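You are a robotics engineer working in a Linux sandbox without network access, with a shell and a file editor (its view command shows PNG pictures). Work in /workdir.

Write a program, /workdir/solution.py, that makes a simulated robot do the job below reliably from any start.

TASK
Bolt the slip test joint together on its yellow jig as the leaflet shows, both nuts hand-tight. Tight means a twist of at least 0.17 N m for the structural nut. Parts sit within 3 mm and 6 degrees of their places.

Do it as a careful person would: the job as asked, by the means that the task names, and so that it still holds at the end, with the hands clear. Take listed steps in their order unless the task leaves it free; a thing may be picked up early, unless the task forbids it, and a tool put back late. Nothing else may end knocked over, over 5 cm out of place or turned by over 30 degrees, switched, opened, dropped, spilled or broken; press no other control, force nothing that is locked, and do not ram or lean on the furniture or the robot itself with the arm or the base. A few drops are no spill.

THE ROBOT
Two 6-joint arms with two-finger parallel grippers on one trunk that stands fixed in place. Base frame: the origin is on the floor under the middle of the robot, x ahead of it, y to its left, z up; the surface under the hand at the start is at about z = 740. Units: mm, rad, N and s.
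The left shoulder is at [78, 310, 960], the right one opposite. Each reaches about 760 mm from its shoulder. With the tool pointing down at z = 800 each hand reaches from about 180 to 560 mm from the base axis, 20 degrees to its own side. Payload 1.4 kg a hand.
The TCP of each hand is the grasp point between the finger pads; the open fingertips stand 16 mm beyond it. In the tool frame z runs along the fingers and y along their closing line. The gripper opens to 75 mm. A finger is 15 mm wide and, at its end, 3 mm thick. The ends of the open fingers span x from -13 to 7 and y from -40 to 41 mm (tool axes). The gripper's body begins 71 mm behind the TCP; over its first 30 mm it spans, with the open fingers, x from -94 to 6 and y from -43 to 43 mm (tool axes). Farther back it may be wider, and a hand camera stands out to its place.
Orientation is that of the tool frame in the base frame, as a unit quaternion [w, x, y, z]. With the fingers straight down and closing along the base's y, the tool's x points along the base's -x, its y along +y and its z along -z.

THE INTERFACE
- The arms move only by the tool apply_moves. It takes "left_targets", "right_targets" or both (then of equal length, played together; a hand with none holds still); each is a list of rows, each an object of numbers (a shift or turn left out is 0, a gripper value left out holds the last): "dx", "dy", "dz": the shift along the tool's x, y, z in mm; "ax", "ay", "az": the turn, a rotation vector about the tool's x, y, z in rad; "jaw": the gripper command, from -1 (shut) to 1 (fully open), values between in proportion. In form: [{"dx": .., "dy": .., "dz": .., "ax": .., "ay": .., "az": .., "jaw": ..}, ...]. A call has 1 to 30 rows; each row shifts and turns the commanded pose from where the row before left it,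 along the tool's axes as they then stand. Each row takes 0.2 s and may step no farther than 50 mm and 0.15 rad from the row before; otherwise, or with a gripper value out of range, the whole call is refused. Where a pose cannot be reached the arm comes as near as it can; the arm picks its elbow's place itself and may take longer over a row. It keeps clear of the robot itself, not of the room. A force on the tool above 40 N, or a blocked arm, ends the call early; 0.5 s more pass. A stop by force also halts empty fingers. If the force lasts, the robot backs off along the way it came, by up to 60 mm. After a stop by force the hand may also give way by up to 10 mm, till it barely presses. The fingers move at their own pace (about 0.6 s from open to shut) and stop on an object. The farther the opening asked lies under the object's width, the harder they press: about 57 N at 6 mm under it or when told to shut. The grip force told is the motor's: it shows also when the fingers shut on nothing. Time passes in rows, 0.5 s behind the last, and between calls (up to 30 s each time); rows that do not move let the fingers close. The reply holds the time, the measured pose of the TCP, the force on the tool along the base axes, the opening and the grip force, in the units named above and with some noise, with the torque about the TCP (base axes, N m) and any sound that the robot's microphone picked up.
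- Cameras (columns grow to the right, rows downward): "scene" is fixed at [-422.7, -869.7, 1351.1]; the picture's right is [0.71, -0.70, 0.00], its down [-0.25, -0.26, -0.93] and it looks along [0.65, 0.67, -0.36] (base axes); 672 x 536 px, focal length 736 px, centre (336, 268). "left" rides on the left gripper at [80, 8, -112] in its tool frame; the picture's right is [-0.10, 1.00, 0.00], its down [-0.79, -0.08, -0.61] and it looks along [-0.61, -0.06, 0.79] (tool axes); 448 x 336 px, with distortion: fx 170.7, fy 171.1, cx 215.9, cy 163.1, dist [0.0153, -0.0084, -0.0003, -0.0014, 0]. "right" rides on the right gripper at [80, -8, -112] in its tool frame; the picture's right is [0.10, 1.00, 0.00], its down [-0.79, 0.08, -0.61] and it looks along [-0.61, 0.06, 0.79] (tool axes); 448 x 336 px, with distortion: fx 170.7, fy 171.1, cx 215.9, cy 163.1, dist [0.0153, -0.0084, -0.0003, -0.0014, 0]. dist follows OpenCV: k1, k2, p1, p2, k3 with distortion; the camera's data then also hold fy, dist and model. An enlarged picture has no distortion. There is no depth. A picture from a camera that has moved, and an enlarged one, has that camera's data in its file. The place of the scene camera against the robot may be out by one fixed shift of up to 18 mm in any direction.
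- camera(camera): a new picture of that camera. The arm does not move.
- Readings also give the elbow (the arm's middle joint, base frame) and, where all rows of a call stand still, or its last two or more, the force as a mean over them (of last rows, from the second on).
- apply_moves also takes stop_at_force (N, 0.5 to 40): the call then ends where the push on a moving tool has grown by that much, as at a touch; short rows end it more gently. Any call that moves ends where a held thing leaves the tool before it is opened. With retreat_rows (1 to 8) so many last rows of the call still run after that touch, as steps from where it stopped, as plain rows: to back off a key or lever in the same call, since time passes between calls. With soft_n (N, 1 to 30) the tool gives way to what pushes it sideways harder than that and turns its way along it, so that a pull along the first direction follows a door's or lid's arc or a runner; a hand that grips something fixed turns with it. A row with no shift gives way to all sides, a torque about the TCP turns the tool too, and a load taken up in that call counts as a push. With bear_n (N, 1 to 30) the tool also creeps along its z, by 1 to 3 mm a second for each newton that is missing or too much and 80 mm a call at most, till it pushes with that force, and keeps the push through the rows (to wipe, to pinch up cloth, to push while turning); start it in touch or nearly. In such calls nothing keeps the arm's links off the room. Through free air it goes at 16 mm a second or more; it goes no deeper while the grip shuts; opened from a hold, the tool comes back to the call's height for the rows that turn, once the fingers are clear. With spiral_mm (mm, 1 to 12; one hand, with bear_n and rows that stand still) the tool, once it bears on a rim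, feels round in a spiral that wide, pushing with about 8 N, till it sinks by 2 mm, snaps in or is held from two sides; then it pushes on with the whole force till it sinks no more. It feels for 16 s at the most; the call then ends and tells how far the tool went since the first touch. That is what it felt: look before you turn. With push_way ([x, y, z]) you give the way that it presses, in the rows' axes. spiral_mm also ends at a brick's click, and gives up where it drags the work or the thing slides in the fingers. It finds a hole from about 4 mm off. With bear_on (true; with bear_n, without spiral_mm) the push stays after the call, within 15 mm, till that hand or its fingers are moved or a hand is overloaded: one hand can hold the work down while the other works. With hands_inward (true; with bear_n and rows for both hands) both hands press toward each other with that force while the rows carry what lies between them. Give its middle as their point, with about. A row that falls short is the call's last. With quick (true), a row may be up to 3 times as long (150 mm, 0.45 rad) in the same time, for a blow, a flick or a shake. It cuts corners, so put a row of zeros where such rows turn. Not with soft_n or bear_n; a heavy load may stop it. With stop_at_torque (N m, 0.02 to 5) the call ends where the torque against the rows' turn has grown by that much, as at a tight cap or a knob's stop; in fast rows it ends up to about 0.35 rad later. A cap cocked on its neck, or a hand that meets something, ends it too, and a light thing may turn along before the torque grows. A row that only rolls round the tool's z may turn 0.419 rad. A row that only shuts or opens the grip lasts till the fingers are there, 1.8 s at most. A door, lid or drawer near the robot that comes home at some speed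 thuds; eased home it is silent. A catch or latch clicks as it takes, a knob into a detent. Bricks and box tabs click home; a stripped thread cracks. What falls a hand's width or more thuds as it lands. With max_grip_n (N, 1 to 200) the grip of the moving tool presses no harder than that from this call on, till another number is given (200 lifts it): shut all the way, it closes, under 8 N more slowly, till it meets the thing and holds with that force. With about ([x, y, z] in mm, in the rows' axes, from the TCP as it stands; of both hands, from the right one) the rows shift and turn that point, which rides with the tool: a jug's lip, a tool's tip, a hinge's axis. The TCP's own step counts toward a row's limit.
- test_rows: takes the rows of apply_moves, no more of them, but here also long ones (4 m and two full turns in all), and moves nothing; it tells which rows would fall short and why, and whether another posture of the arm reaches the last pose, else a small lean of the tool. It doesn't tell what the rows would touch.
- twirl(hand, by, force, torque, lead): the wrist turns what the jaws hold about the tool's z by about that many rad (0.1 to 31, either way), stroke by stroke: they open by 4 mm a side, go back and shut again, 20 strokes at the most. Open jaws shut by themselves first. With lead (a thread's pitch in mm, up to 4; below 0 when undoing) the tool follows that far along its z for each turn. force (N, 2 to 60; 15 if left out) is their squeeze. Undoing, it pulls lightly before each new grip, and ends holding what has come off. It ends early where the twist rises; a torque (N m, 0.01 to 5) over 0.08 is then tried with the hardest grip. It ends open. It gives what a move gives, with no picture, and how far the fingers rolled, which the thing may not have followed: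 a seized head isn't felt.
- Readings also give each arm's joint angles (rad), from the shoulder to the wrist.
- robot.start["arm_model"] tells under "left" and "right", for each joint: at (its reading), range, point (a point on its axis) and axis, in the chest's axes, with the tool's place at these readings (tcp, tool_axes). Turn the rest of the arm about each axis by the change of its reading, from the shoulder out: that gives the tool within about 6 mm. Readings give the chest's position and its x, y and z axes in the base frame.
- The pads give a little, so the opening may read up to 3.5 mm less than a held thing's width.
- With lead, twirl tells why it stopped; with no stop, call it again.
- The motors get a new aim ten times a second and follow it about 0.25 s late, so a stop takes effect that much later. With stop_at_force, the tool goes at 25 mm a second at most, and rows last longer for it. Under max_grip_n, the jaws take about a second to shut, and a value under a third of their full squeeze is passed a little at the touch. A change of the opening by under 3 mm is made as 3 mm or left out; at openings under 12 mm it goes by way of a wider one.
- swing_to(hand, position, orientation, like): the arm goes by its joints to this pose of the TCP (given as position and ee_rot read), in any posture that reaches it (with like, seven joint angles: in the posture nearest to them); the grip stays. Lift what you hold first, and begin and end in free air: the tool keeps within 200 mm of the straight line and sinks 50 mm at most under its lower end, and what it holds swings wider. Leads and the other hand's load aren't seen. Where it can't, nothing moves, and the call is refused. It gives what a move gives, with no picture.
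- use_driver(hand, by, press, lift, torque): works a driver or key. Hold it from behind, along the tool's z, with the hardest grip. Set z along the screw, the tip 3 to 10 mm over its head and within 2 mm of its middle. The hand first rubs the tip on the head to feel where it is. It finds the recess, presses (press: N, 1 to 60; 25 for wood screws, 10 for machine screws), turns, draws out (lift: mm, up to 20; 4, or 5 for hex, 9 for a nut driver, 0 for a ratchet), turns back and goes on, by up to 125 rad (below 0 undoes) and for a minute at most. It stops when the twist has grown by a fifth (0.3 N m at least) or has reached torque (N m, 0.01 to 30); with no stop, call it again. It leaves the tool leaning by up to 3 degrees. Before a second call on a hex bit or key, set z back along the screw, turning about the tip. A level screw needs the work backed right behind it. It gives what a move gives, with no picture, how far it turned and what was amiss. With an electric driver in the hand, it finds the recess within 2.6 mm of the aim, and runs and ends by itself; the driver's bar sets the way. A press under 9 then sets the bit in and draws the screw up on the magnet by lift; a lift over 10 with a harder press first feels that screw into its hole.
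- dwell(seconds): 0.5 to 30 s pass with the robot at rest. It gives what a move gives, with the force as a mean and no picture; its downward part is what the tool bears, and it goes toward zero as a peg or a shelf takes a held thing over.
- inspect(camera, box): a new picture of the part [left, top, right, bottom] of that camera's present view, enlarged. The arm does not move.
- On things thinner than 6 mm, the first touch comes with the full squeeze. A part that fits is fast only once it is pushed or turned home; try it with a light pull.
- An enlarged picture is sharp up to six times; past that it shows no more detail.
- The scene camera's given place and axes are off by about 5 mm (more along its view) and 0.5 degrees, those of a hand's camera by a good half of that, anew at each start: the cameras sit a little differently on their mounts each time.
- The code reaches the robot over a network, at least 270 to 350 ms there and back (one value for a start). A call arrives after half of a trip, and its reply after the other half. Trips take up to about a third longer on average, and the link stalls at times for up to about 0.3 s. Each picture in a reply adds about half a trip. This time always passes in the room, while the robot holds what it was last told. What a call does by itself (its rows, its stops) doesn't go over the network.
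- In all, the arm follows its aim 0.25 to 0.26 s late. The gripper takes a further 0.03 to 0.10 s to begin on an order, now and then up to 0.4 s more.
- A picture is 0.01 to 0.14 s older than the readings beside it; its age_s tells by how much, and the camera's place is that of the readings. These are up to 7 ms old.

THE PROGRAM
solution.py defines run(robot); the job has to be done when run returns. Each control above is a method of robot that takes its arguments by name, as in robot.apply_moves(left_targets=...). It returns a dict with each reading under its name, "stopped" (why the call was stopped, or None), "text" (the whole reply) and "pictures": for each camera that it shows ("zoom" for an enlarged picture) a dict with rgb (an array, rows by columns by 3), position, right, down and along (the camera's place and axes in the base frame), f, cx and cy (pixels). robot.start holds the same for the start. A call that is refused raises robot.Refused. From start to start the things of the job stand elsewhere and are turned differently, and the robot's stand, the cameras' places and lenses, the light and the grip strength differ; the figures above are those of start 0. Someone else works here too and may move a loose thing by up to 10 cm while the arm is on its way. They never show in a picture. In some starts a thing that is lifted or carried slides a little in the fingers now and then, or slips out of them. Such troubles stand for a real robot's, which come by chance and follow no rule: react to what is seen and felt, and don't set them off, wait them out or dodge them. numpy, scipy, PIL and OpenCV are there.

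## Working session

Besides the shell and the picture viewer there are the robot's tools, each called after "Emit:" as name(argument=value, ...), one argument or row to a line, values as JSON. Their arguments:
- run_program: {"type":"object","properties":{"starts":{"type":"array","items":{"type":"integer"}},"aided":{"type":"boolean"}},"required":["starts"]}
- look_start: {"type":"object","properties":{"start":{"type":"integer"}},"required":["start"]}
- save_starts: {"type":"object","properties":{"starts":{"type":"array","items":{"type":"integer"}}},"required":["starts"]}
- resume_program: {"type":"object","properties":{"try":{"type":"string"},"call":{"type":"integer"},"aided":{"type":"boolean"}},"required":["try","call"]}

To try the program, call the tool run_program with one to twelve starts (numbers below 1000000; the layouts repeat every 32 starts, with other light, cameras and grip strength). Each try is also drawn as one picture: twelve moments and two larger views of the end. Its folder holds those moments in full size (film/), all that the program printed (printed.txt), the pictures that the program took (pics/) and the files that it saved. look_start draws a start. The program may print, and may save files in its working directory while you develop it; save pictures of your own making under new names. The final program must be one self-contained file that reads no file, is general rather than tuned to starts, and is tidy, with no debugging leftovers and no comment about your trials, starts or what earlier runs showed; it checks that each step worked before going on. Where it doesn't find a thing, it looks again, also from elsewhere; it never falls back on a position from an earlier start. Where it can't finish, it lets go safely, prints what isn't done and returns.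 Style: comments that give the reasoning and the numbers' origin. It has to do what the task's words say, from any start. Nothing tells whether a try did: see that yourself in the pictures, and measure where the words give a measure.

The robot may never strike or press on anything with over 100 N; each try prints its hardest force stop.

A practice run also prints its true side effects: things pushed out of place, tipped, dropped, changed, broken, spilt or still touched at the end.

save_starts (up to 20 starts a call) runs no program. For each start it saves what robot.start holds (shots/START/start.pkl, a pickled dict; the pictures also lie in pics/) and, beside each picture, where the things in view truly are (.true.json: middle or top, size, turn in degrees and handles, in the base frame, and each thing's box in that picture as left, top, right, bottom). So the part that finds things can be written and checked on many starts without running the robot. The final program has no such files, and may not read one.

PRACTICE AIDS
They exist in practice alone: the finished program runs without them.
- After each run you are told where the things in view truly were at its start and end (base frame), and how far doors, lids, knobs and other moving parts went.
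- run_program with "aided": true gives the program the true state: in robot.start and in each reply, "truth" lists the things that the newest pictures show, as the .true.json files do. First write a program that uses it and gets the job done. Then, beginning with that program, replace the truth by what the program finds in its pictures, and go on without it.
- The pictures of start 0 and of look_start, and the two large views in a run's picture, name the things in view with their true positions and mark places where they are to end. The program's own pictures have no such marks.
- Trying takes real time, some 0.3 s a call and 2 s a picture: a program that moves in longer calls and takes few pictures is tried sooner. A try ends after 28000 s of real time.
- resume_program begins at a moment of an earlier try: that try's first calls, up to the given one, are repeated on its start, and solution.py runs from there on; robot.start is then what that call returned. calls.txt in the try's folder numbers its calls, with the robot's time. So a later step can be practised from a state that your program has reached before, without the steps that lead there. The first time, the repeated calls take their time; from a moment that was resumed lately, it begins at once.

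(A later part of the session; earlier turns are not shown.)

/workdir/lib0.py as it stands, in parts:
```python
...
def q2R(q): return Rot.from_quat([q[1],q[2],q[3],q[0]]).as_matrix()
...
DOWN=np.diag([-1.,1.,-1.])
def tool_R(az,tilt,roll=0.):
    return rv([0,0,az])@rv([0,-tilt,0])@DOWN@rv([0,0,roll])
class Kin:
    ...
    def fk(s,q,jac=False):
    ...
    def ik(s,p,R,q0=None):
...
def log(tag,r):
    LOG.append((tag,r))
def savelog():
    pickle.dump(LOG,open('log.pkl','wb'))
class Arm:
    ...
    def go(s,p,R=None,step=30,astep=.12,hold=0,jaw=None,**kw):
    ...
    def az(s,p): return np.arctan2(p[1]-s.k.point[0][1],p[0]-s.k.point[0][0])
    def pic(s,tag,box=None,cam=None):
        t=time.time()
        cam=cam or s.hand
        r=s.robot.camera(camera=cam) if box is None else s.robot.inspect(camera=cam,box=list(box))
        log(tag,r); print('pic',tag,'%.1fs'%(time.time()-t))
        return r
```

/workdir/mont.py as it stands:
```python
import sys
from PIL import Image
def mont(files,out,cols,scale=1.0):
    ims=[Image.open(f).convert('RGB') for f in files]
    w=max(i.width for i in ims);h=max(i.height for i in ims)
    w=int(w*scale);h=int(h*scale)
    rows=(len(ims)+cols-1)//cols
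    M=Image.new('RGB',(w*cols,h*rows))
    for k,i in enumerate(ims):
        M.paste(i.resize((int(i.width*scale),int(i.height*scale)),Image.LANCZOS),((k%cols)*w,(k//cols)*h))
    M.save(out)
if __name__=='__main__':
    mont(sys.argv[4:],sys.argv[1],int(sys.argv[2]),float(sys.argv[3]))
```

```bash
cd /workdir; R=runs/004_start1; head -c 4200 $R/printed.txt | cut -c1-260; ls $R/pics; python3 mont.py v/a.png 2 1.5 $R/pics/00[1-4]*.png
```

```text
right t1.3 cmd [ 276.3 -438.1  984.7] err [ 0.  -0.1  0. ] rot [0. 0. 0.] F [-0.4  0.   0.2] T [0.02 0.   0.02] w 75.0 None [] 1.7s
time_s: 1.3
left_position: [343.8, 194.7, 962.9]
left_ee_rot: [0.001, 0.003, 1.0, -0.001]
left_contact_force: [-0.4, -0.1, -0.2]
left_mean force: [-0.68, 0.32, -0.31]
left_torque: [0.0, -0.01, 0.01]
left_gripper_width: 75.0
left_gripper_force: 0.0
left_joint angles: [0.311, 0.274, 0.0, 1.58, 1.286, 1.571, 0.305]
left_elbow: [147.0, 271.8, 1213.9]
right_position: [276.3, -438.2, 984.7]
right_ee_rot: [0.0, 0.003, 1.0, -0.005]
right_contact_force: [-0.4, 0.0, 0.2]
right_mean force: [-0.2, -0.48, -0.26]
right_torque: [0.02, 0.0, 0.02]
right_gripper_width: 75.0
right_gripper_force: 0.1
right_joint angles: [-0.483, 0.082, 0.0, 1.721, 1.333, 1.58, -0.478]
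right_elbow: [96.9, -319.0, 1222.8]
right joints allow a turn about the tool's z of: [2.618, -1.571]
chest position: [-0.1, 0.1, 960.0]
chest axes: [[1.0, 0.0, 0.0], [0.0, 1.0, 0.0], [0.0, 0.0, 1.0]]
dict_keys(['stopped', 'text', 'time_s', 'left_position', 'left_ee_rot', 'left_contact_force', 'left_mean force', 'left_torque', 'left_gripper_width', 'left_gripper_force', 'left_joint angles', 'left_elbow', 'right_position', 'right_ee_rot', 'right_contact_forc
right t2.8 cmd [ 276.3 -438.1  984.7] err [ 0.  -0.1  0. ] rot [0. 0. 0.] F [ 1.  -0.1 -0.8] T [ 0.01 -0.03  0.02] w 75.0 None [] 1.5s
right t4.2 cmd [ 276.3 -438.1  964.7] err [-0.2 -0.3  0.9] rot [0. 0. 0.] F [ 0.  -1.   1.9] T [ 0.02  0.02 -0.01] w 75.0 None [] 1.8s
right t5.7 cmd [ 276.3 -438.1  964.7] err [-0.3 -0.2  0.8] rot [0. 0. 0.] F [-0.4 -0.5  1.7] T [-0.01  0.   -0.03] w 75.0 None [] 2.6s
right t7.1 cmd [ 276.3 -438.1  964.7] err [-0.3 -0.2  0.7] rot [0. 0. 0.] F [0.2 0.8 0.8] T [ 0.    0.03 -0.05] w 75.0 None [] 2.9s
right t8.6 cmd [ 276.3 -438.1  984.7] err [ 0.6 -1.2  0.5] rot [-0.1 -0.2  0. ] F [-3.6  2.1 -1.6] T [-0.01 -0.03 -0.03] w 75.0 None [] 2.1s
right t10.1 cmd [ 276.3 -438.1  984.7] err [ 0.7 -1.2  0.6] rot [-0.1 -0.2  0. ] F [-3.7  2.1 -1.5] T [-0.03 -0.05 -0.01] w 75.0 None [] 2.3s
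right t13.9 cmd [ 420. -100.  960.] err [-1.2  0.  -0.7] rot [ 0.2 -0.3  0.1] F [-6.4 -4.  -2. ] T [-0.02  0.02  0.03] w 75.0 None [] 6.0s
right t15.4 cmd [ 420. -100.  960.] err [-1.1  0.  -0.7] rot [ 0.2 -0.3  0.1] F [-5.4 -2.7 -2.8] T [-0.01  0.03  0.03] w 75.0 None [] 2.9s
pic a 1.4s
taken dict_keys(['stopped', 'text', 'taken', 'truth', 'pictures'])
right t18.5 cmd [550.  20. 850.] err [-1.3 -2.   2.3] rot [ 0.2 -0.  -0.1] F [-0.9 -0.8  2. ] T [0.04 0.09 0.02] w 75.0 None [] 3.0s
right t19.9 cmd [550.  20. 850.] err [-1.7 -1.7  0.9] rot [0.2 0.1 0. ] F [-9.8 -6.7  0.4] T [ 0.03 -0.02  0.02] w 75.0 None [] 1.5s
pic b 1.9s
pic bz 1.4s
2.48 times; it has an f, cx and cy of its own
right t22.2 cmd [552.  20. 850.] err [-0.9 -0.5  1.6] rot [ 0.4 -0.1  0.1] F [-7.7 -4.9  0.2] T [ 0.07 -0.01 -0.04] w 75.0 None [] 2.4s
right t23.4 cmd [554.  20. 850.] err [0.1 0.  2.1] rot [ 0.4 -0.2 -0.1] F [-8.1 -5.4 -0.2] T [ 0.06 -0.01 -0.02] w 75.0 None [] 2.3s
right t24.7 cmd [556.  20. 850.] err [-1.3  0.4  1.7] rot [ 0.4 -0.2 -0.1] F [-7.2 -4.3 -0.4] T [ 0.06 -0.03 -0.05] w 75.0 None [] 2.2s
right t26.0 cmd [554.  20. 850.] err [-0.8  0.3  0.5] rot [ 0.3 -0.   0.1] F [2.9 1.8 0.1] T [ 0.04 -0.03  0.  ] w 75.0 None [] 1.7s
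right t27.2 cmd [552.  20. 850.] err [-1.8 -0.7 -2.2] rot [0.1 0.4 0. ] F [ 7.2  5.4 -1. ] T [0.   0.06 0.03] w 75.0 None [] 2.0s
right t28.4 cmd [550.  20. 850.] err [-1.9 -0.1 -2.8] rot [-0.1  0.4  0.2] F [ 7.8  4.6 -0.4] T [-0.03  0.05 -0.01] w 75.0 None [] 1.6s
right t29.6 cmd [550.  22. 850.] err [-1.3  0.1 -1.2] rot [0.1 0.1 0.3] F [-3.9 -3.8 -0.7] T [0.03 0.04 0.04] w 75.0 None [] 1.9s
right t30.9 cmd [550.  24. 850.] err [-0.6  0.6  0.9] rot [ 0.2 -0.2  0.4] F [-5.9 -5.3  0.2] T [0.05 0.01 0.05] w 75.0 None [] 1.3s
right t32.2 cmd [550.  26. 850.] err [-0.5  0.2  1.7] rot [ 0.2 -0.2  0.4] F [-6.8 -5.8 -0.7] T [ 0.03 -0.04  0.04] w 75.0 None [] 1.3s
right t33
000_left.json
000_left.png
000_right.json
000_right.png
000_scene.json
000_scene.png
012_right.json
012_right.png
016_right.json
016_right.png
017_zoom.json
017_zoom.png
040_left.json
040_left.png
041_scene.json
041_scene.pngTraceback (most recent call last):
  File "/workdir/mont.py", line 13, in <module>
    mont(sys.argv[4:],sys.argv[1],int(sys.argv[2]),float(sys.argv[3]))
    ~~~~^^^^^^^^^^^^^^^^^^^^^^^^^^^^^^^^^^^^^^^^^^^^^^^^^^^^^^^^^^^^^^
  File "/workdir/mont.py", line 4, in mont
    ims=[Image.open(f).convert('RGB') for f in files]
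         ~~~~~~~~~~^^^
    fp = builtins.open(filename, "rb")
FileNotFoundError: [Errno 2] No such file or directory: 'runs/004_start1/pics/00[1-4]*.png'
```

View /workdir/v/a.png

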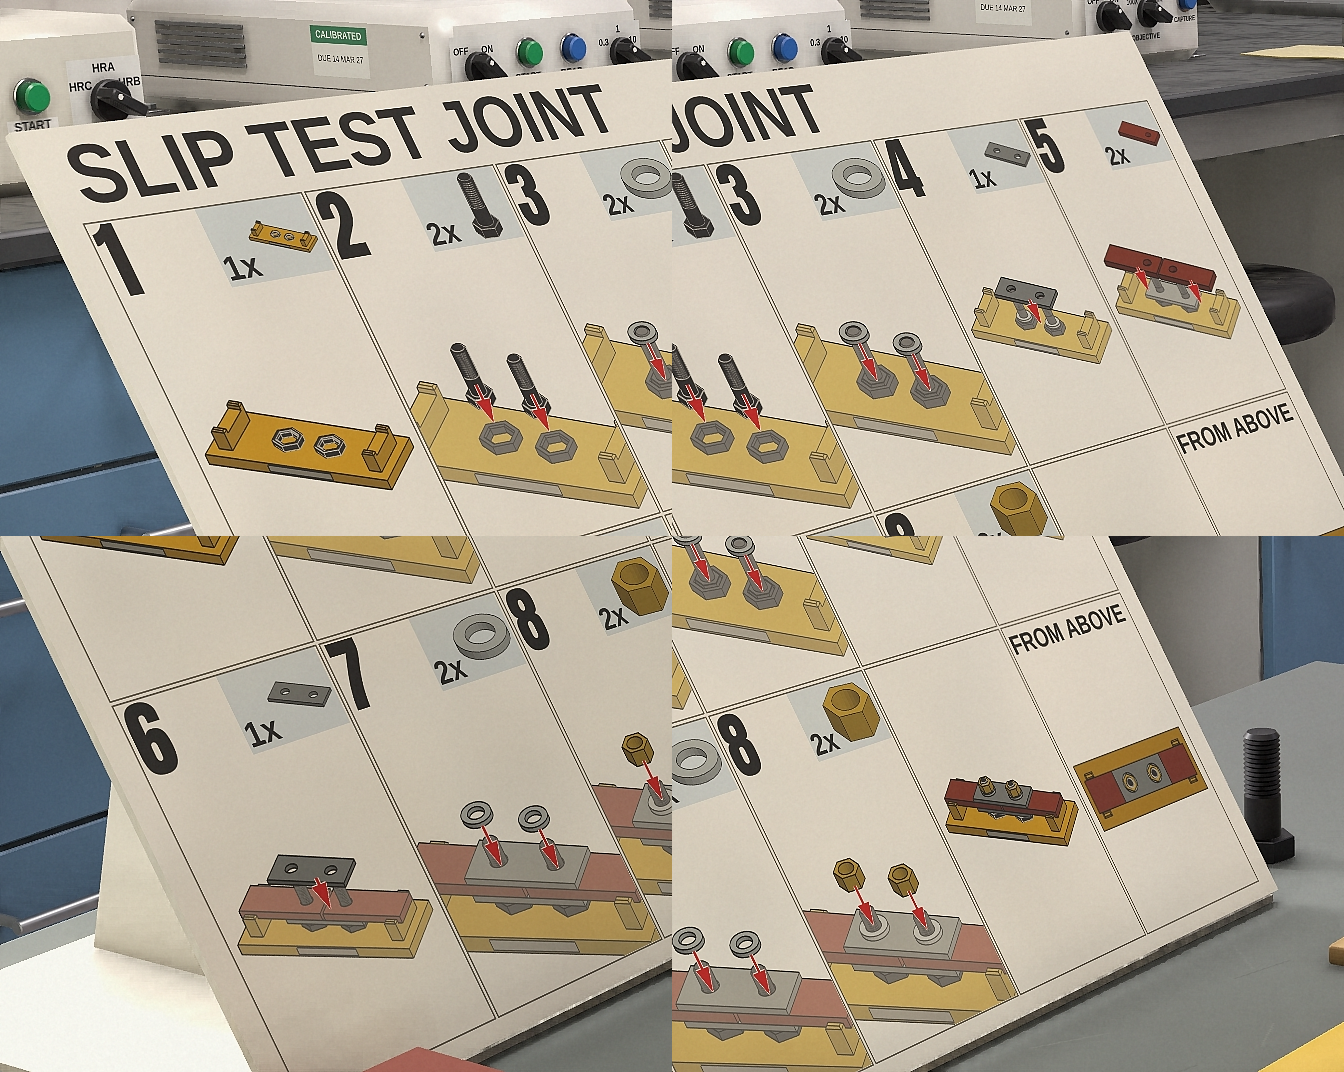

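```bash
cd /workdir; R=runs/004_start1; python3 mont.py v/a.png 2 1.4 $R/pics/{012_right,016_right,017_zoom,040_left}.png; cat $R/pics/017_zoom.json
```

```text
{"position": [444.2, -58.1, 897.7], "right": [-0.6115, 0.7897, -0.05], "down": [0.2139, 0.2258, 0.9505], "along": [0.7619, 0.5705, -0.3068], "f": 422.6, "cx": 198.6, "cy": 180.0, "age_s": 0.124}
```

View /workdir/v/a.png

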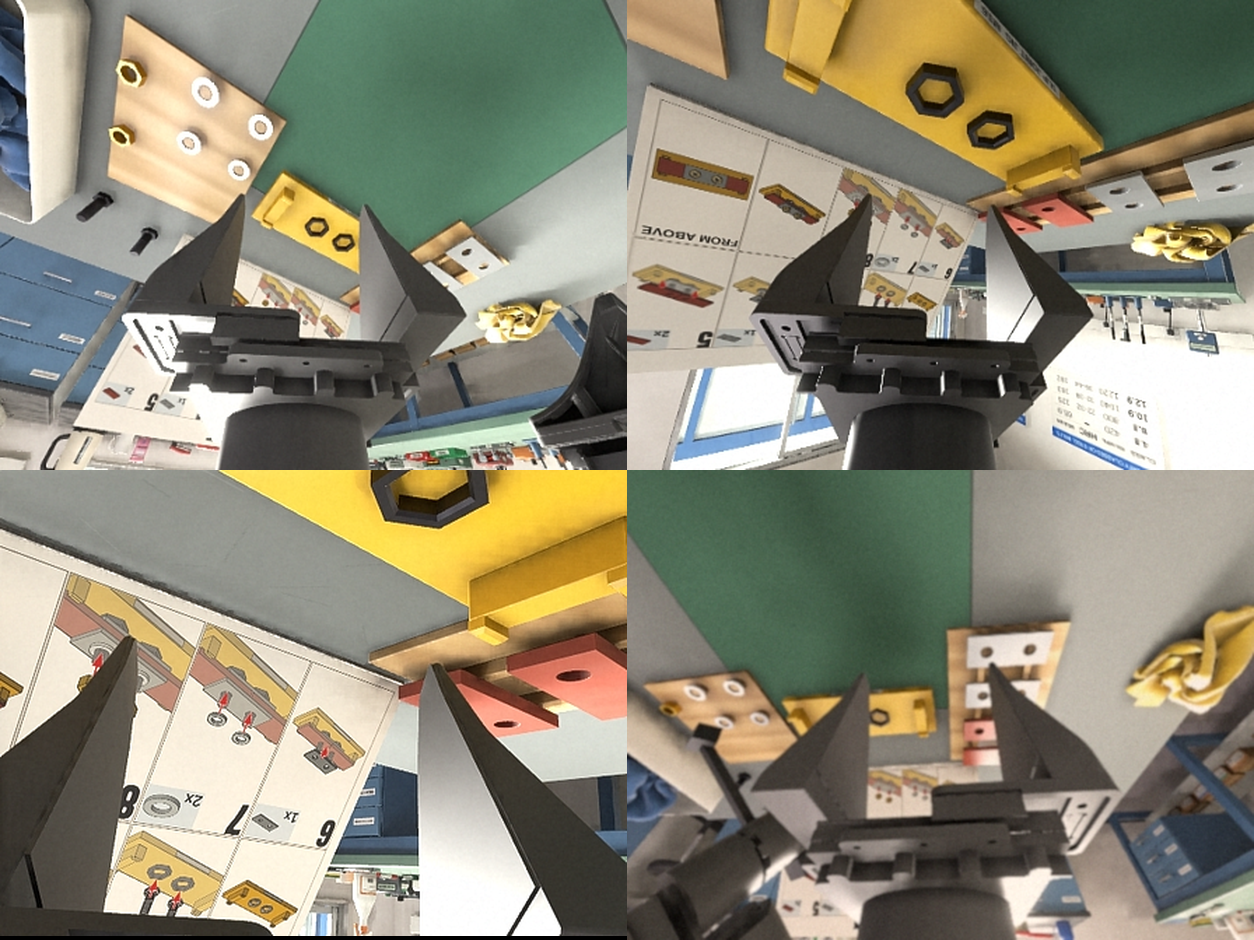

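```bash
cd /workdir; python3 - <<'E'
from lib0 import *
np.set_printoptions(suppress=True,linewidth=200)
L=pickle.load(open('runs/004_start1/log.pkl','rb'))
d=pickle.load(open('shots/1/start.pkl','rb'))
k=Kin(d,'right');pq=None
for tag,r in L:
    if tag!='move': continue
    q=np.array(r['right_joint angles'])[[0,1,3,4,5,6]]
    p,R=k.fk(q)
    pm=np.array(r['right_position']);Rm=q2R(r['right_ee_rot'])
    qc,_=k.ik(r['cp'],r['cR'],q); qm,_=k.ik(pm,Rm,q)
    J=k.fk(qm,True)[2]
    tau=J.T@np.r_[np.array(r['right_contact_force'])/1000,r['right_torque']]
    print((p-pm).round(1),'dcmd',(1000*(qc-(qc if pq is None else pq))).round(0),'lag',(1000*(qc-qm)).round(1),'tau',tau.round(2))
    pq=qc
E
```

```text
[0.3 0.1 0.1] dcmd [0. 0. 0. 0. 0. 0.] lag [ 0.3 -0.2  0.2 -0.   0.   0.3] tau [-0.04 -0.05  0.05  0.1   0.02 -0.02]
[0.3 0.1 0.1] dcmd [0. 0. 0. 0. 0. 0.] lag [ 0.3 -0.2  0.2 -0.   0.   0.3] tau [ 0.14  0.19 -0.07 -0.28 -0.1  -0.02]
[-0.2  0.1  0.3] dcmd [ -0.   2.  77. -79.   0.   0.] lag [ 1.2  0.4  3.2 -3.5  0.   1.2] tau [-0.23 -0.42 -0.5  -0.01  0.18 -0.04]
[0.1 0.4 0.4] dcmd [-0.  0. -0. -0. -0. -0.] lag [ 1.1  0.9  2.2 -3.1  0.   1.1] tau [-0.19 -0.41 -0.34  0.09  0.15  0.01]
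[0.1 0.4 0.5] dcmd [0. 0. 0. 0. 0. 0.] lag [ 1.1  0.8  1.9 -2.7  0.   1.1] tau [ 0.15 -0.16 -0.09  0.1  -0.1   0.08]
[0.3 0.3 0.5] dcmd [ -0.  -2. -77.  79.   0.  -0.] lag [ 2.7 -0.1  2.7  1.8  0.1  2.7] tau [-0.08  0.24  1.3   0.91 -0.07  0.12]
[0.2 0.3 0.4] dcmd [0. 0. 0. 0. 0. 0.] lag [ 2.5 -0.4  3.5  1.4  0.1  2.6] tau [-0.07  0.19  1.28  0.91 -0.05  0.1 ]
[-0.2  0.1  0.4] dcmd [ 990.  723. -945.  202.   -9.  478.] lag [ -1.4  18.8 -35.2   0.    0.4   1.2] tau [-0.13  0.82  1.85  1.76  0.07 -0.05]
[-0.3  0.1  0.4] dcmd [0. 0. 0. 0. 0. 0.] lag [ -1.3  18.2 -34.2   0.    0.4   1.3] tau [ 0.14  1.13  1.73  1.36 -0.05 -0.02]
[-0.6  0.1 -0.2] dcmd [  72.  157.  223. -956.   -0.    0.] lag [  2.7  16.3 -22.1   8.2   3.5  -1.3] tau [-0.08 -0.94 -0.33  0.12 -0.05  0.02]
[0.1 0.  0.3] dcmd [-0.  0. -0.  0. -0.  0.] lag [  2.1  13.8 -22.2   8.8   4.2  -0.2] tau [-0.13  1.04  2.95  2.58  0.02 -0.02]
[-0.1  0.6  0.8] dcmd [ -2.   9. -17.   8.  -1.  -2.] lag [  1.2  12.8 -19.6  11.9   4.7  -0.6] tau [ 0.01  0.83  2.26  1.97 -0.04  0.07]
[ 0.6 -0.4  0.6] dcmd [ -2.   9. -18.   8.  -1.  -2.] lag [  1.3   9.5 -12.3   9.9   3.6  -2.3] tau [-0.1   1.12  2.53  2.14 -0.01  0.04]
[ 0.5 -0.5  0.5] dcmd [ -2.  10. -18.   8.  -1.  -2.] lag [ -0.8  14.8 -23.8  16.2   2.4  -4. ] tau [ 0.13  1.08  2.23  1.85 -0.05  0.07]
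[-0.2 -0.4 -1.2] dcmd [  2. -10.  18.  -9.   1.   2.] lag [  0.3   7.  -12.5   8.7   4.7  -1.6] tau [-0.04 -0.48 -0.96 -0.82 -0.    0.01]
[-0.   0.2  0.2] dcmd [ 2. -9. 18. -8.  1.  2.] lag [  0.9   2.  -10.3   2.6   5.   -2.2] tau [ 0.38 -0.39 -1.95 -1.86 -0.14  0.02]
[0.1 0.2 0.6] dcmd [ 2. -9. 17. -8.  1.  2.] lag [-0.7 -0.3 -8.3  2.6  3.6  1.2] tau [-0.26 -0.74 -2.19 -1.93  0.08 -0.01]
[ 0.2 -0.1  0.3] dcmd [  3.   6. -11.   5.   2.   3.] lag [ -0.1   3.2 -10.2   5.8   4.8   2. ] tau [-0.56  1.01  1.66  1.28  0.11 -0.05]
[ 0.  -0.3 -0. ] dcmd [  3.   6. -11.   5.   2.   3.] lag [ -0.7   6.9 -11.2   8.9   3.6   4.4] tau [-0.63  0.72  1.94  1.71  0.12 -0.07]
[ 0.  -0.   0.3] dcmd [  3.   6. -12.   6.   2.   3.] lag [ -0.    8.6 -11.1   7.3   4.    5. ] tau [-0.58  1.31  2.48  2.    0.15 -0.08]
[ 0.2 -0.2  0.3] dcmd [-3. -6. 12. -6. -2. -3.] lag [-1.6  4.7 -4.7  6.6  2.   2. ] tau [-0.11  0.13  0.48  0.43  0.01 -0.02]
[-0.2  0.3 -0.1] dcmd [-3. -6. 11. -5. -2. -3.] lag [-1.3  1.5 -9.8  3.6  0.9  1.5] tau [-0.21 -0.06 -0.95 -0.97  0.05 -0.03]
[0.1 0.5 0.4] dcmd [-3. -6. 11. -5. -2. -3.] lag [-0.4 -2.2 -1.9 -3.3 -1.2 -1.6] tau [ 0.29 -0.45 -2.01 -1.89 -0.1   0.05]
[ 0.1 -0.   0.2] dcmd [ 0. -2. -5.  7. -0.  0.] lag [  0.3   0.2 -11.1   6.5   0.6  -0.9] tau [ 0.07  0.39 -0.55 -0.77 -0.02  0.01]
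[-0.2  0.3 -0. ] dcmd [-0. -2. -5.  7. -0. -0.] lag [-0.3 -1.9 -6.1  7.3 -0.8 -1.1] tau [-0.15  1.02  0.4  -0.09  0.05 -0.03]
[0.1 0.2 0.3] dcmd [ 0. -1. -5.  7. -0.  0.] lag [-0.8 -4.  -2.3  5.6 -1.1 -1.4] tau [ 0.12  1.21  0.77  0.21 -0.06  0.  ]
[0.2 0.2 0.6] dcmd [ 0.  2.  5. -7.  0. -0.] lag [-0.9 -2.2  1.2  0.3 -1.1 -1.5] tau [ 0.74 -0.22 -1.14 -1.11 -0.22  0.05]
[ 0.2 -0.5  0.4] dcmd [ 0.  2.  5. -7.  0. -0.] lag [-1.8  0.   0.2 -2.7 -1.1 -2.4] tau [-0.2  -0.52 -1.21 -1.01  0.03  0.02]
[ 0.  -0.1 -0.4] dcmd [ 0.  2.  5. -7.  0.  0.] lag [-1.1  0.5  1.7 -4.7 -0.7 -1.9] tau [ 0.22 -0.93 -1.24 -0.83 -0.06  0.02]
```

```bash
cd /workdir; cat >> lib0.py <<'E'
def proj(pic,P):
    d=np.atleast_2d(P)-pic['position']
    c=np.stack([d@pic['right'],d@pic['down'],d@pic['along']],1)
    return c[:,:2]/c[:,2:]*[pic['f'],pic.get('fy',pic['f'])]+[pic['cx'],pic['cy']]
def zoom_at(robot,tag,cam,pic,P,half):
    u=proj(pic,P)[0]; H,W=pic['rgb'].shape[:2]
    box=[u[0]-half,u[1]-half*H/W,u[0]+half,u[1]+half*H/W]
    r=robot.inspect(camera=cam,box=[float(b) for b in box]); log(tag,r); return r
E
cat > solution.py <<'E'
import sys; sys.path.insert(0,'/workdir')
from lib0 import *
def run(robot):
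    t0=time.time();print(t0)
    R=Arm(robot,'right');L=Arm(robot,'left')
    s=robot.start['pictures']['scene']
    T=robot.start['truth']
    if isinstance(T,dict): print(T.keys()); T=T.get('things',T)
    print([t['name'] for t in T])
    pb=[t for t in T if t['name']=='cover plate'][0]['centre']
    jy=100 if pb[1]>300 else (-50 if pb[1]<210 else 0)
    L.go([250,480,1000])
    for tag,P,h in [('jig',[550,jy,760],115),('pock',[550,jy,760],56),('cover',np.array(pb)+[40,0,0],56),('pull',np.array(pb)+[200,0,0],56),('wash',[500,jy-270,760],70)]+[('bolt',t['centre'],40) for t in T if t['name']=='structural bolt']:
        try: zoom_at(robot,tag,'scene',s,P,h)
        except robot.Refused as e: print(tag,e)
    savelog();print(time.time())
E
```

```text
(no output)
```

Emit:
run_program(
  starts=[23,0],
  aided=true,
)

```text
start 23: the program ran to its end; ended at 6 s after 8 calls; force stops 0; side effects: none; picture: runs/005_start23/film.png
truly, at the start (base frame, mm): cover plate middle [428.0, 364.0, 761.0], turned -94.0 degrees; cover plate middle [507.0, 358.0, 761.0], turned -94.0 degrees; pull plate middle [587.0, 353.0, 763.0], turned 86.0 degrees; pull plate middle [667.0, 347.0, 763.0], turned -94.0 degrees; structural bolt middle [409.0, -127.0, 768.0], turned 149.0 degrees; hardened washer middle [470.0, -85.0, 760.0], turned -90.0 degrees; hardened washer middle [540.0, -85.0, 760.0], turned -90.0 degrees; structural bolt middle [634.0, -70.0, 776.0], turned -32.0 degrees; hardened washer middle [470.0, -155.0, 760.0], turned -90.0 degrees; hardened washer middle [540.0, -155.0, 760.0], turned -90.0 degrees; structural nut middle [500.0, -230.0, 754.0], turned -23.0 degrees; structural nut middle [580.0, -225.0, 754.0], turned -90.0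 degrees; plate board middle [547.0, 355.0, 749.0], turned -94.0 degrees; slip joint jig middle [550.0, 100.0, 762.0], turned -90.0 degrees; blue t-shirt middle [611.0, -384.0, 790.0], its own corners (two of the hem, then the upper outer ends) [[653.0, -288.0, 746.0], [635.0, -318.0, 745.0], [571.0, -287.0, 774.0], [585.0, -289.0, 748.0]], the middle of its top edge [590.0, -440.0, 825.0], 12% lying open; laundry tub middle [605.0, -388.0, 780.0], turned -90.0 degrees
truly, at the end (base frame, mm): cover plate middle [428.0, 364.0, 761.0], turned -94.0 degrees; cover plate middle [507.0, 358.0, 761.0], turned -94.0 degrees; pull plate middle [587.0, 353.0, 763.0], turned 86.0 degrees; pull plate middle [667.0, 347.0, 763.0], turned -94.0 degrees; structural bolt middle [409.0, -127.0, 768.0], turned 149.0 degrees; hardened washer middle [470.0, -85.0, 760.0], turned -90.0 degrees; hardened washer middle [540.0, -85.0, 760.0], turned -90.0 degrees; structural bolt middle [634.0, -70.0, 776.0], turned -32.0 degrees; hardened washer middle [470.0, -155.0, 760.0], turned -90.0 degrees; hardened washer middle [540.0, -155.0, 760.0], turned -90.0 degrees; structural nut middle [500.0, -230.0, 754.0], turned -23.0 degrees; structural nut middle [580.0, -225.0, 754.0], turned -90.0 degrees; blue t-shirt middle [611.0, -384.0, 790.0], its own corners (two of the hem, then the upper outer ends) [[653.0, -288.0, 746.0], [635.0, -318.0, 745.0], [571.0, -287.0, 774.0], [585.0, -289.0, 748.0]], the middle of its top edge [590.0, -440.0, 825.0], 12% lying open; yellow duster middle [503.0, 635.0, 756.0], its own corners [[500.0, 608.0, 740.0], [565.0, 572.0, 757.0], [562.0, 696.0, 711.0], [425.0, 655.0, 741.0]], 24% lying open; laundry tub middle [605.0, -388.0, 780.0], turned -90.0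 degrees; plate board middle [547.0, 355.0, 749.0], turned -94.0 degrees
1798379240.267843
['cover plate', 'cover plate', 'pull plate', 'pull plate', 'structural bolt', 'hardened washer', 'hardened washer', 'structural bolt', 'hardened washer', 'hardened washer', 'structural nut', 'structural nut', 'plate board', 'slip joint jig', 'blue t-shirt', 'laundry tub']
left t2.5 cmd [ 250.  480. 1000.] err [-2.7  0.8  0.5] rot [0.3 0.1 0.3] F [-2.6 -2.7 -1.9] T [0.06 0.02 0.08] w 75.1 None [] 3.6s
1798379257.2560794

start 0: the program ran to its end; ended at 5 s after 8 calls; force stops 0; side effects: none; picture: runs/005_start0/film.png
truly, at the start (base frame, mm): cover plate middle [425.0, 186.0, 761.0], turned -91.0 degrees; cover plate middle [505.0, 184.0, 761.0], turned -91.0 degrees; pull plate middle [585.0, 183.0, 763.0], turned 89.0 degrees; pull plate middle [665.0, 182.0, 763.0], turned -91.0 degrees; structural bolt middle [360.0, -270.0, 768.0], turned 103.0 degrees; hardened washer middle [483.0, -232.0, 760.0], turned -94.0 degrees; hardened washer middle [553.0, -236.0, 760.0], turned -94.0 degrees; structural bolt middle [722.0, -269.0, 750.0], turned 84.0 degrees; hardened washer middle [479.0, -302.0, 760.0], turned -94.0 degrees; hardened washer middle [548.0, -306.0, 760.0], turned -94.0 degrees; structural nut middle [494.0, -373.0, 754.0], turned -94.0 degrees; structural nut middle [539.0, -373.0, 754.0], turned -68.0 degrees; yellow duster middle [503.0, 485.0, 756.0], its own corners [[500.0, 458.0, 740.0], [565.0, 422.0, 757.0], [562.0, 546.0, 711.0], [425.0, 505.0, 741.0]], 24% lying open; blue t-shirt middle [611.0, -534.0, 790.0], its own corners (two of the hem, then the upper outer ends) [[653.0, -438.0, 746.0], [635.0, -468.0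, 745.0], [571.0, -437.0, 774.0], [585.0, -439.0, 748.0]], the middle of its top edge [590.0, -590.0, 825.0], 12% lying open; laundry tub middle [605.0, -538.0, 780.0], turned -90.0 degrees; bolt board middle [568.0, -307.0, 750.0], turned -94.0 degrees
truly, at the end (base frame, mm): cover plate middle [425.0, 186.0, 761.0], turned -91.0 degrees; cover plate middle [505.0, 184.0, 761.0], turned -91.0 degrees; pull plate middle [585.0, 183.0, 763.0], turned 89.0 degrees; pull plate middle [665.0, 182.0, 763.0], turned -91.0 degrees; structural bolt middle [360.0, -270.0, 768.0], turned 103.0 degrees; hardened washer middle [483.0, -232.0, 760.0], turned -94.0 degrees; hardened washer middle [553.0, -236.0, 760.0], turned -94.0 degrees; structural bolt middle [722.0, -269.0, 750.0], turned 84.0 degrees; hardened washer middle [479.0, -302.0, 760.0], turned -94.0 degrees; hardened washer middle [548.0, -306.0, 760.0], turned -94.0 degrees; structural nut middle [494.0, -373.0, 754.0], turned -94.0 degrees; structural nut middle [539.0, -373.0, 754.0], turned -68.0 degrees; yellow duster middle [503.0, 485.0, 756.0], its own corners [[500.0, 458.0, 740.0], [565.0, 422.0, 757.0], [562.0, 546.0, 711.0], [425.0, 505.0, 741.0]], 24% lying open; blue t-shirt middle [611.0, -534.0, 790.0], its own corners (two of the hem, then the upper outer ends) [[653.0, -438.0, 746.0], [635.0, -468.0, 745.0], [571.0, -437.0, 774.0], [585.0, -439.0, 748.0]], the middle of its top edge [590.0, -590.0, 825.0], 12% lying open; laundry tub middle [605.0, -538.0, 780.0], turned -90.0 degrees; bolt board middle [568.0, -307.0, 750.0], turned -94.0 degrees
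1798379244.20081
['cover plate', 'cover plate', 'pull plate', 'pull plate', 'structural bolt', 'hardened washer', 'hardened washer', 'structural bolt', 'hardened washer', 'hardened washer', 'structural nut', 'structural nut', 'yellow duster', 'blue t-shirt', 'laundry tub', 'bolt board']
left t1.1 cmd [ 250.  480. 1000.] err [-1.1 -0.1  0. ] rot [-0.   0.1  0.3] F [1.9 0.4 2.3] T [-0.01  0.04  0.07] w 75.1 None [] 1.9s
1798379260.2414265
```

```bash
cd /workdir; ls runs/005_start23/pics runs/005_start0/pics | grep png | tr '\n' ' '; A=runs/005_start23/pics; B=runs/005_start0/pics; fa=($A/*zoom.png); fb=($B/*zoom.png); python3 mont.py v/a.png 3 1 ${fa[0]} ${fa[1]} ${fa[2]} ${fa[3]} ${fb[5]} ${fb[6]}
```

```text
000_left.png 000_right.png 000_scene.png 002_zoom.png 003_zoom.png 004_zoom.png 005_zoom.png 006_zoom.png 007_zoom.png 008_zoom.png 000_left.png 000_right.png 000_scene.png 002_zoom.png 003_zoom.png 004_zoom.png 005_zoom.png 006_zoom.png 007_zoom.png 009_zoom.png 
```

View /workdir/v/a.png

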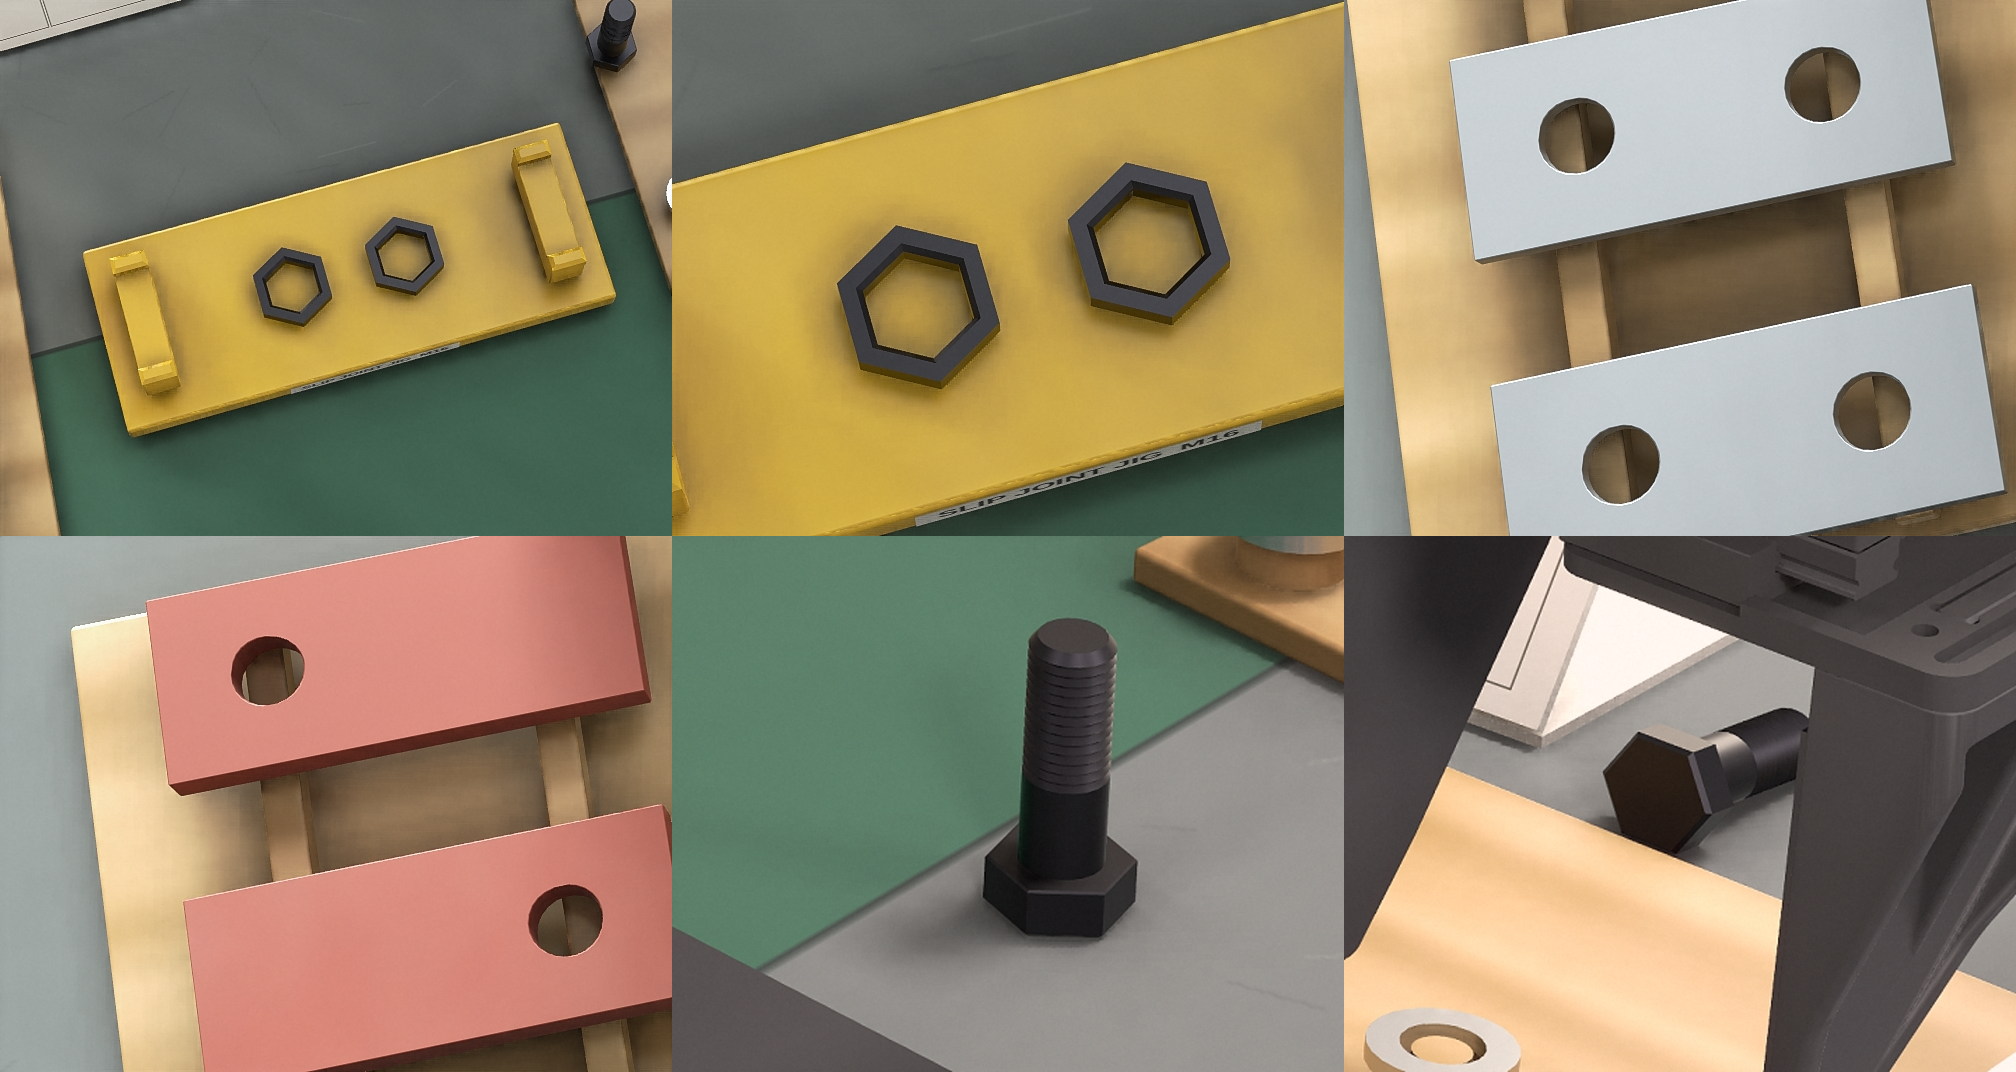

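```bash
cd /workdir; cat > meas.py <<'E'
from lib0 import *
np.set_printoptions(suppress=True,linewidth=200,precision=2)
def back(pic,uv,z):
    uv=np.atleast_2d(uv).astype(float)
    d=np.outer((uv[:,0]-pic['cx'])/pic['f'],pic['right'])+np.outer((uv[:,1]-pic['cy'])/pic['f'],pic['down'])+pic['along']
    return pic['position']+d*((z-pic['position'][2])/d[:,2])[:,None]
def pics(run):
    return [(t,list(r['pictures'].values())[0]) for t,r in pickle.load(open(f'runs/{run}/log.pkl','rb')) if r.get('pictures')]
E
python3 - <<'E'
from meas import *
import json
P=dict(pics('005_start23'))
o=np.array([672,0])
a=back(P['pock'],np.array([(897,226),(977,245),(1000,321),(942,381),(861,362),(837,284)])-o,765)
b=back(P['pock'],np.array([(1126,163),(1207,182),(1230,258),(1172,317),(1091,298),(1068,221)])-o,765)
c=back(P['pock'],np.array([(902,243),(964,258),(981,317),(937,364),(875,349),(857,289)])-o,765)
for x in (a,b,c): print(x.mean(0),np.linalg.norm(x-x.mean(0),axis=1)*1.732,(x-x.mean(0))[0])
print(back(P['jig'],[(83,251),(559,123),(616,296),(130,432)],755))
print('lugs',back(P['jig'],[(110,256),(143,251),(147,266),(113,275),(139,368),(172,361),(177,378),(143,386),(514,147),(546,140),(550,156),(518,164),(548,255),(581,247),(585,263),(553,271)],780)-(a.mean(0)+b.mean(0))/2)
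o=np.array([1344,0])
x=back(P['cover'],np.array([(1450,60),(1476,260),(1951,160),(1491,386),(1972,284),(2004,490),(1576,136),(1822,84),(1620,465),(1872,411),(1538,138),(1615,134)])-o,764);print(x)
for i,j in [(0,1),(1,2),(3,4),(4,5),(6,7),(8,9),(10,11)]:print(np.linalg.norm(x[i]-x[j]))
o=np.array([0,536])
x=back(P['pull'],np.array([(146,601),(169,783),(642,688),(268,671),(231,673),(305,668)])-o,768);print(x)
e=(x[2]-x[1]);print(np.linalg.norm(e),(x[3]-x[1])@e/np.linalg.norm(e),np.linalg.norm(x[4]-x[5]))
# side view, start 1
p=json.load(open('runs/003_start1/pics/005_zoom.json'));p={k:np.array(v) for k,v in p.items()}
import cv2
K=np.array([[p['f'],0,p['cx']],[0,p['f'],p['cy']],[0,0,1.]])
def tri(uv,x,y):
    d=back(p,uv,0)[0]-p['position'];t=((np.array([x,y])-p['position'][:2])@d[:2])/(d[:2]@d[:2]);return p['position']+t*d
for n,uv,xy in [('corner bot',(291,459),(500,180)),('corner top',(291,423),(500,180)),('far bot',(636,207),(500,-80)),('far top',(636,171),(500,-80)),('cradle foot',(268,391),(515,164)),('cradle top',(267,333),(515,164)),('lug top',(267,315),(515,164)),('pocket foot',(322,303),(533,90)),('pocket top',(322,279),(533,90))]: print(n,tri(uv,*xy))
E
```

```text
[545.88 123.99 765.  ] [35.85 35.76 35.79 36.06 35.83 36.4 ] [20.7   0.11  0.  ]
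[546.   64.6 765. ] [35.99 36.17 35.87 35.94 36.14 35.98] [20.78  0.06  0.  ]
[545.79 123.93 765.  ] [28.03 27.7  27.26 28.09 27.62 27.64] [16.18  0.12  0.  ]
[[595.85 223.22 755.  ]
 [595.65 -34.22 755.  ]
 [497.6  -34.55 755.  ]
 [496.95 222.47 755.  ]]
lugs [[  35.65  114.8    15.  ]
 [  33.65   98.15   15.  ]
 [  25.46   98.1    15.  ]
 [  25.56  115.69   15.  ]
 [ -24.55  114.58   15.  ]
 [ -25.57   97.95   15.  ]
 [ -34.63   97.67   15.  ]
 [ -33.96  114.86   15.  ]
 [  35.57  -98.08   15.  ]
 [  34.72 -114.98   15.  ]
 [  25.88 -114.4    15.  ]
 [  26.22  -97.39   15.  ]
 [ -24.25  -97.92   15.  ]
 [ -24.78 -115.2    15.  ]
 [ -33.35 -114.63   15.  ]
 [ -32.95  -97.88   15.  ]]
[[531.82 406.83 764.  ]
 [482.51 409.93 764.  ]
 [474.91 295.45 764.  ]
 [452.2  412.15 764.  ]
 [444.54 297.17 764.  ]
 [395.36 300.63 764.  ]
 [505.28 381.1  764.  ]
 [501.45 321.4  764.  ]
 [425.75 386.41 764.  ]
 [421.8  326.56 764.  ]
 [507.3  390.   764.  ]
 [503.19 371.96 764.  ]]
49.41357466333031
114.72677532206906
115.23188365371891
49.29392973157394
59.82539288617275
59.976796259166164
18.502901078265637
[[690.9  398.43 768.  ]
 [642.18 401.61 768.  ]
 [634.26 283.12 768.  ]
 [664.26 372.37 768.  ]
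 [666.28 381.39 768.  ]
 [662.5  363.29 768.  ]]
118.7621953870026 27.706562761792508 18.488935331915716
corner bot [501.49 180.94 755.08]
corner top [501.38 180.87 766.87]
far bot [506.15 -77.26 749.45]
far top [506.5  -77.11 764.14]
cradle foot [518.68 166.37 767.46]
cradle top [518.71 166.39 786.66]
lug top [518.64 166.35 792.56]
pocket foot [542.29  95.68 765.58]
pocket top [542.23  95.64 774.19]
```

```bash
cd /workdir
cat > solution.py <<'E'
import sys; sys.path.insert(0,'/workdir')
from lib0 import *
def run(robot):
    R=Arm(robot,'right');L=Arm(robot,'left')
    T=robot.start['truth']
    jy=[t for t in T if t['name']=='slip joint jig'][0]['centre'][1]
    s=robot.start['pictures']['scene']
    home={'left':[270,450,1000],'right':[270,-450,1000]}
    L.go(home['left'],DOWN)
    for A,sg in((R,-1),(L,1)):
        A.go([380,sg*200+jy,960],tool_R(0,0))
        A.pic('survey')
        for (x,dy,z,ps,t) in [(430,sg*80,960,0,0),(430,sg*30,900,0,5),(500,sg*30,870,0,20),(550,0,860,0,35),(550,0,860,0,50),(550,0,860,45,50),(550,0,860,0,50),(550,0,860,-45,50),(550,0,860,0,50),(550,0,860,0,35),(520,sg*20,860,-sg*55,35),(490,sg*20,860,-sg*55,15),(470,sg*20,860,0,10),(470,sg*30,860,sg*60,0),(490,sg*30,860,sg*105,-20)]:
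            p=np.array([x,jy+dy,z],float)
            Rt=tool_R(A.az(p)+np.radians(ps),np.radians(t))
            q,e=A.k.ik(p,Rt,A.q)
            if e>.5: print('unreach',p,ps,t);continue
            A.go(p,Rt,hold=1,step=40,astep=.14)
            r=A.pic('cal')
            if t in(35,-20,5):
                pic=r['pictures'][A.hand]
                u=proj(pic,[550,jy,760])[0]
                u=np.clip(u,[60,45],[388,291])
                A.pic('calz',[u[0]-60,u[1]-45,u[0]+60,u[1]+45])
        A.go([420,jy+sg*100,930],tool_R(0,0.2),hold=1)
        A.pic('f75',[150,110,300,222.5]);A.pic('f75a',[150,125,225,181.25]);A.pic('f75b',[225,125,300,181.25])
        zoom_at(robot,'fs','scene',s,A.p+[0,0,40],90)
        zoom_at(robot,'fs2','scene',s,A.p,45)
        A.go(A.cp,hold=4,jaw=-.3)
        A.pic('f26',[180,125,255,181.25])
        A.go(A.cp,hold=4,jaw=-1)
        A.pic('f0',[180,125,255,181.25])
        A.go(home[A.hand],DOWN,jaw=1)
    # each hand looks at the other's fingers
    R.go([400,-20,930],tool_R(0,0),hold=1)
    L.go([400,90,900],tool_R(-np.pi/2,.3),hold=1)
    r=L.pic('o');zoom_at(robot,'oz','left',r['pictures']['left'],R.p+[0,0,0],40);zoom_at(robot,'oz2','left',r['pictures']['left'],R.p+[-20,0,50],110)
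    savelog()
E
```

```text
(no output)
```

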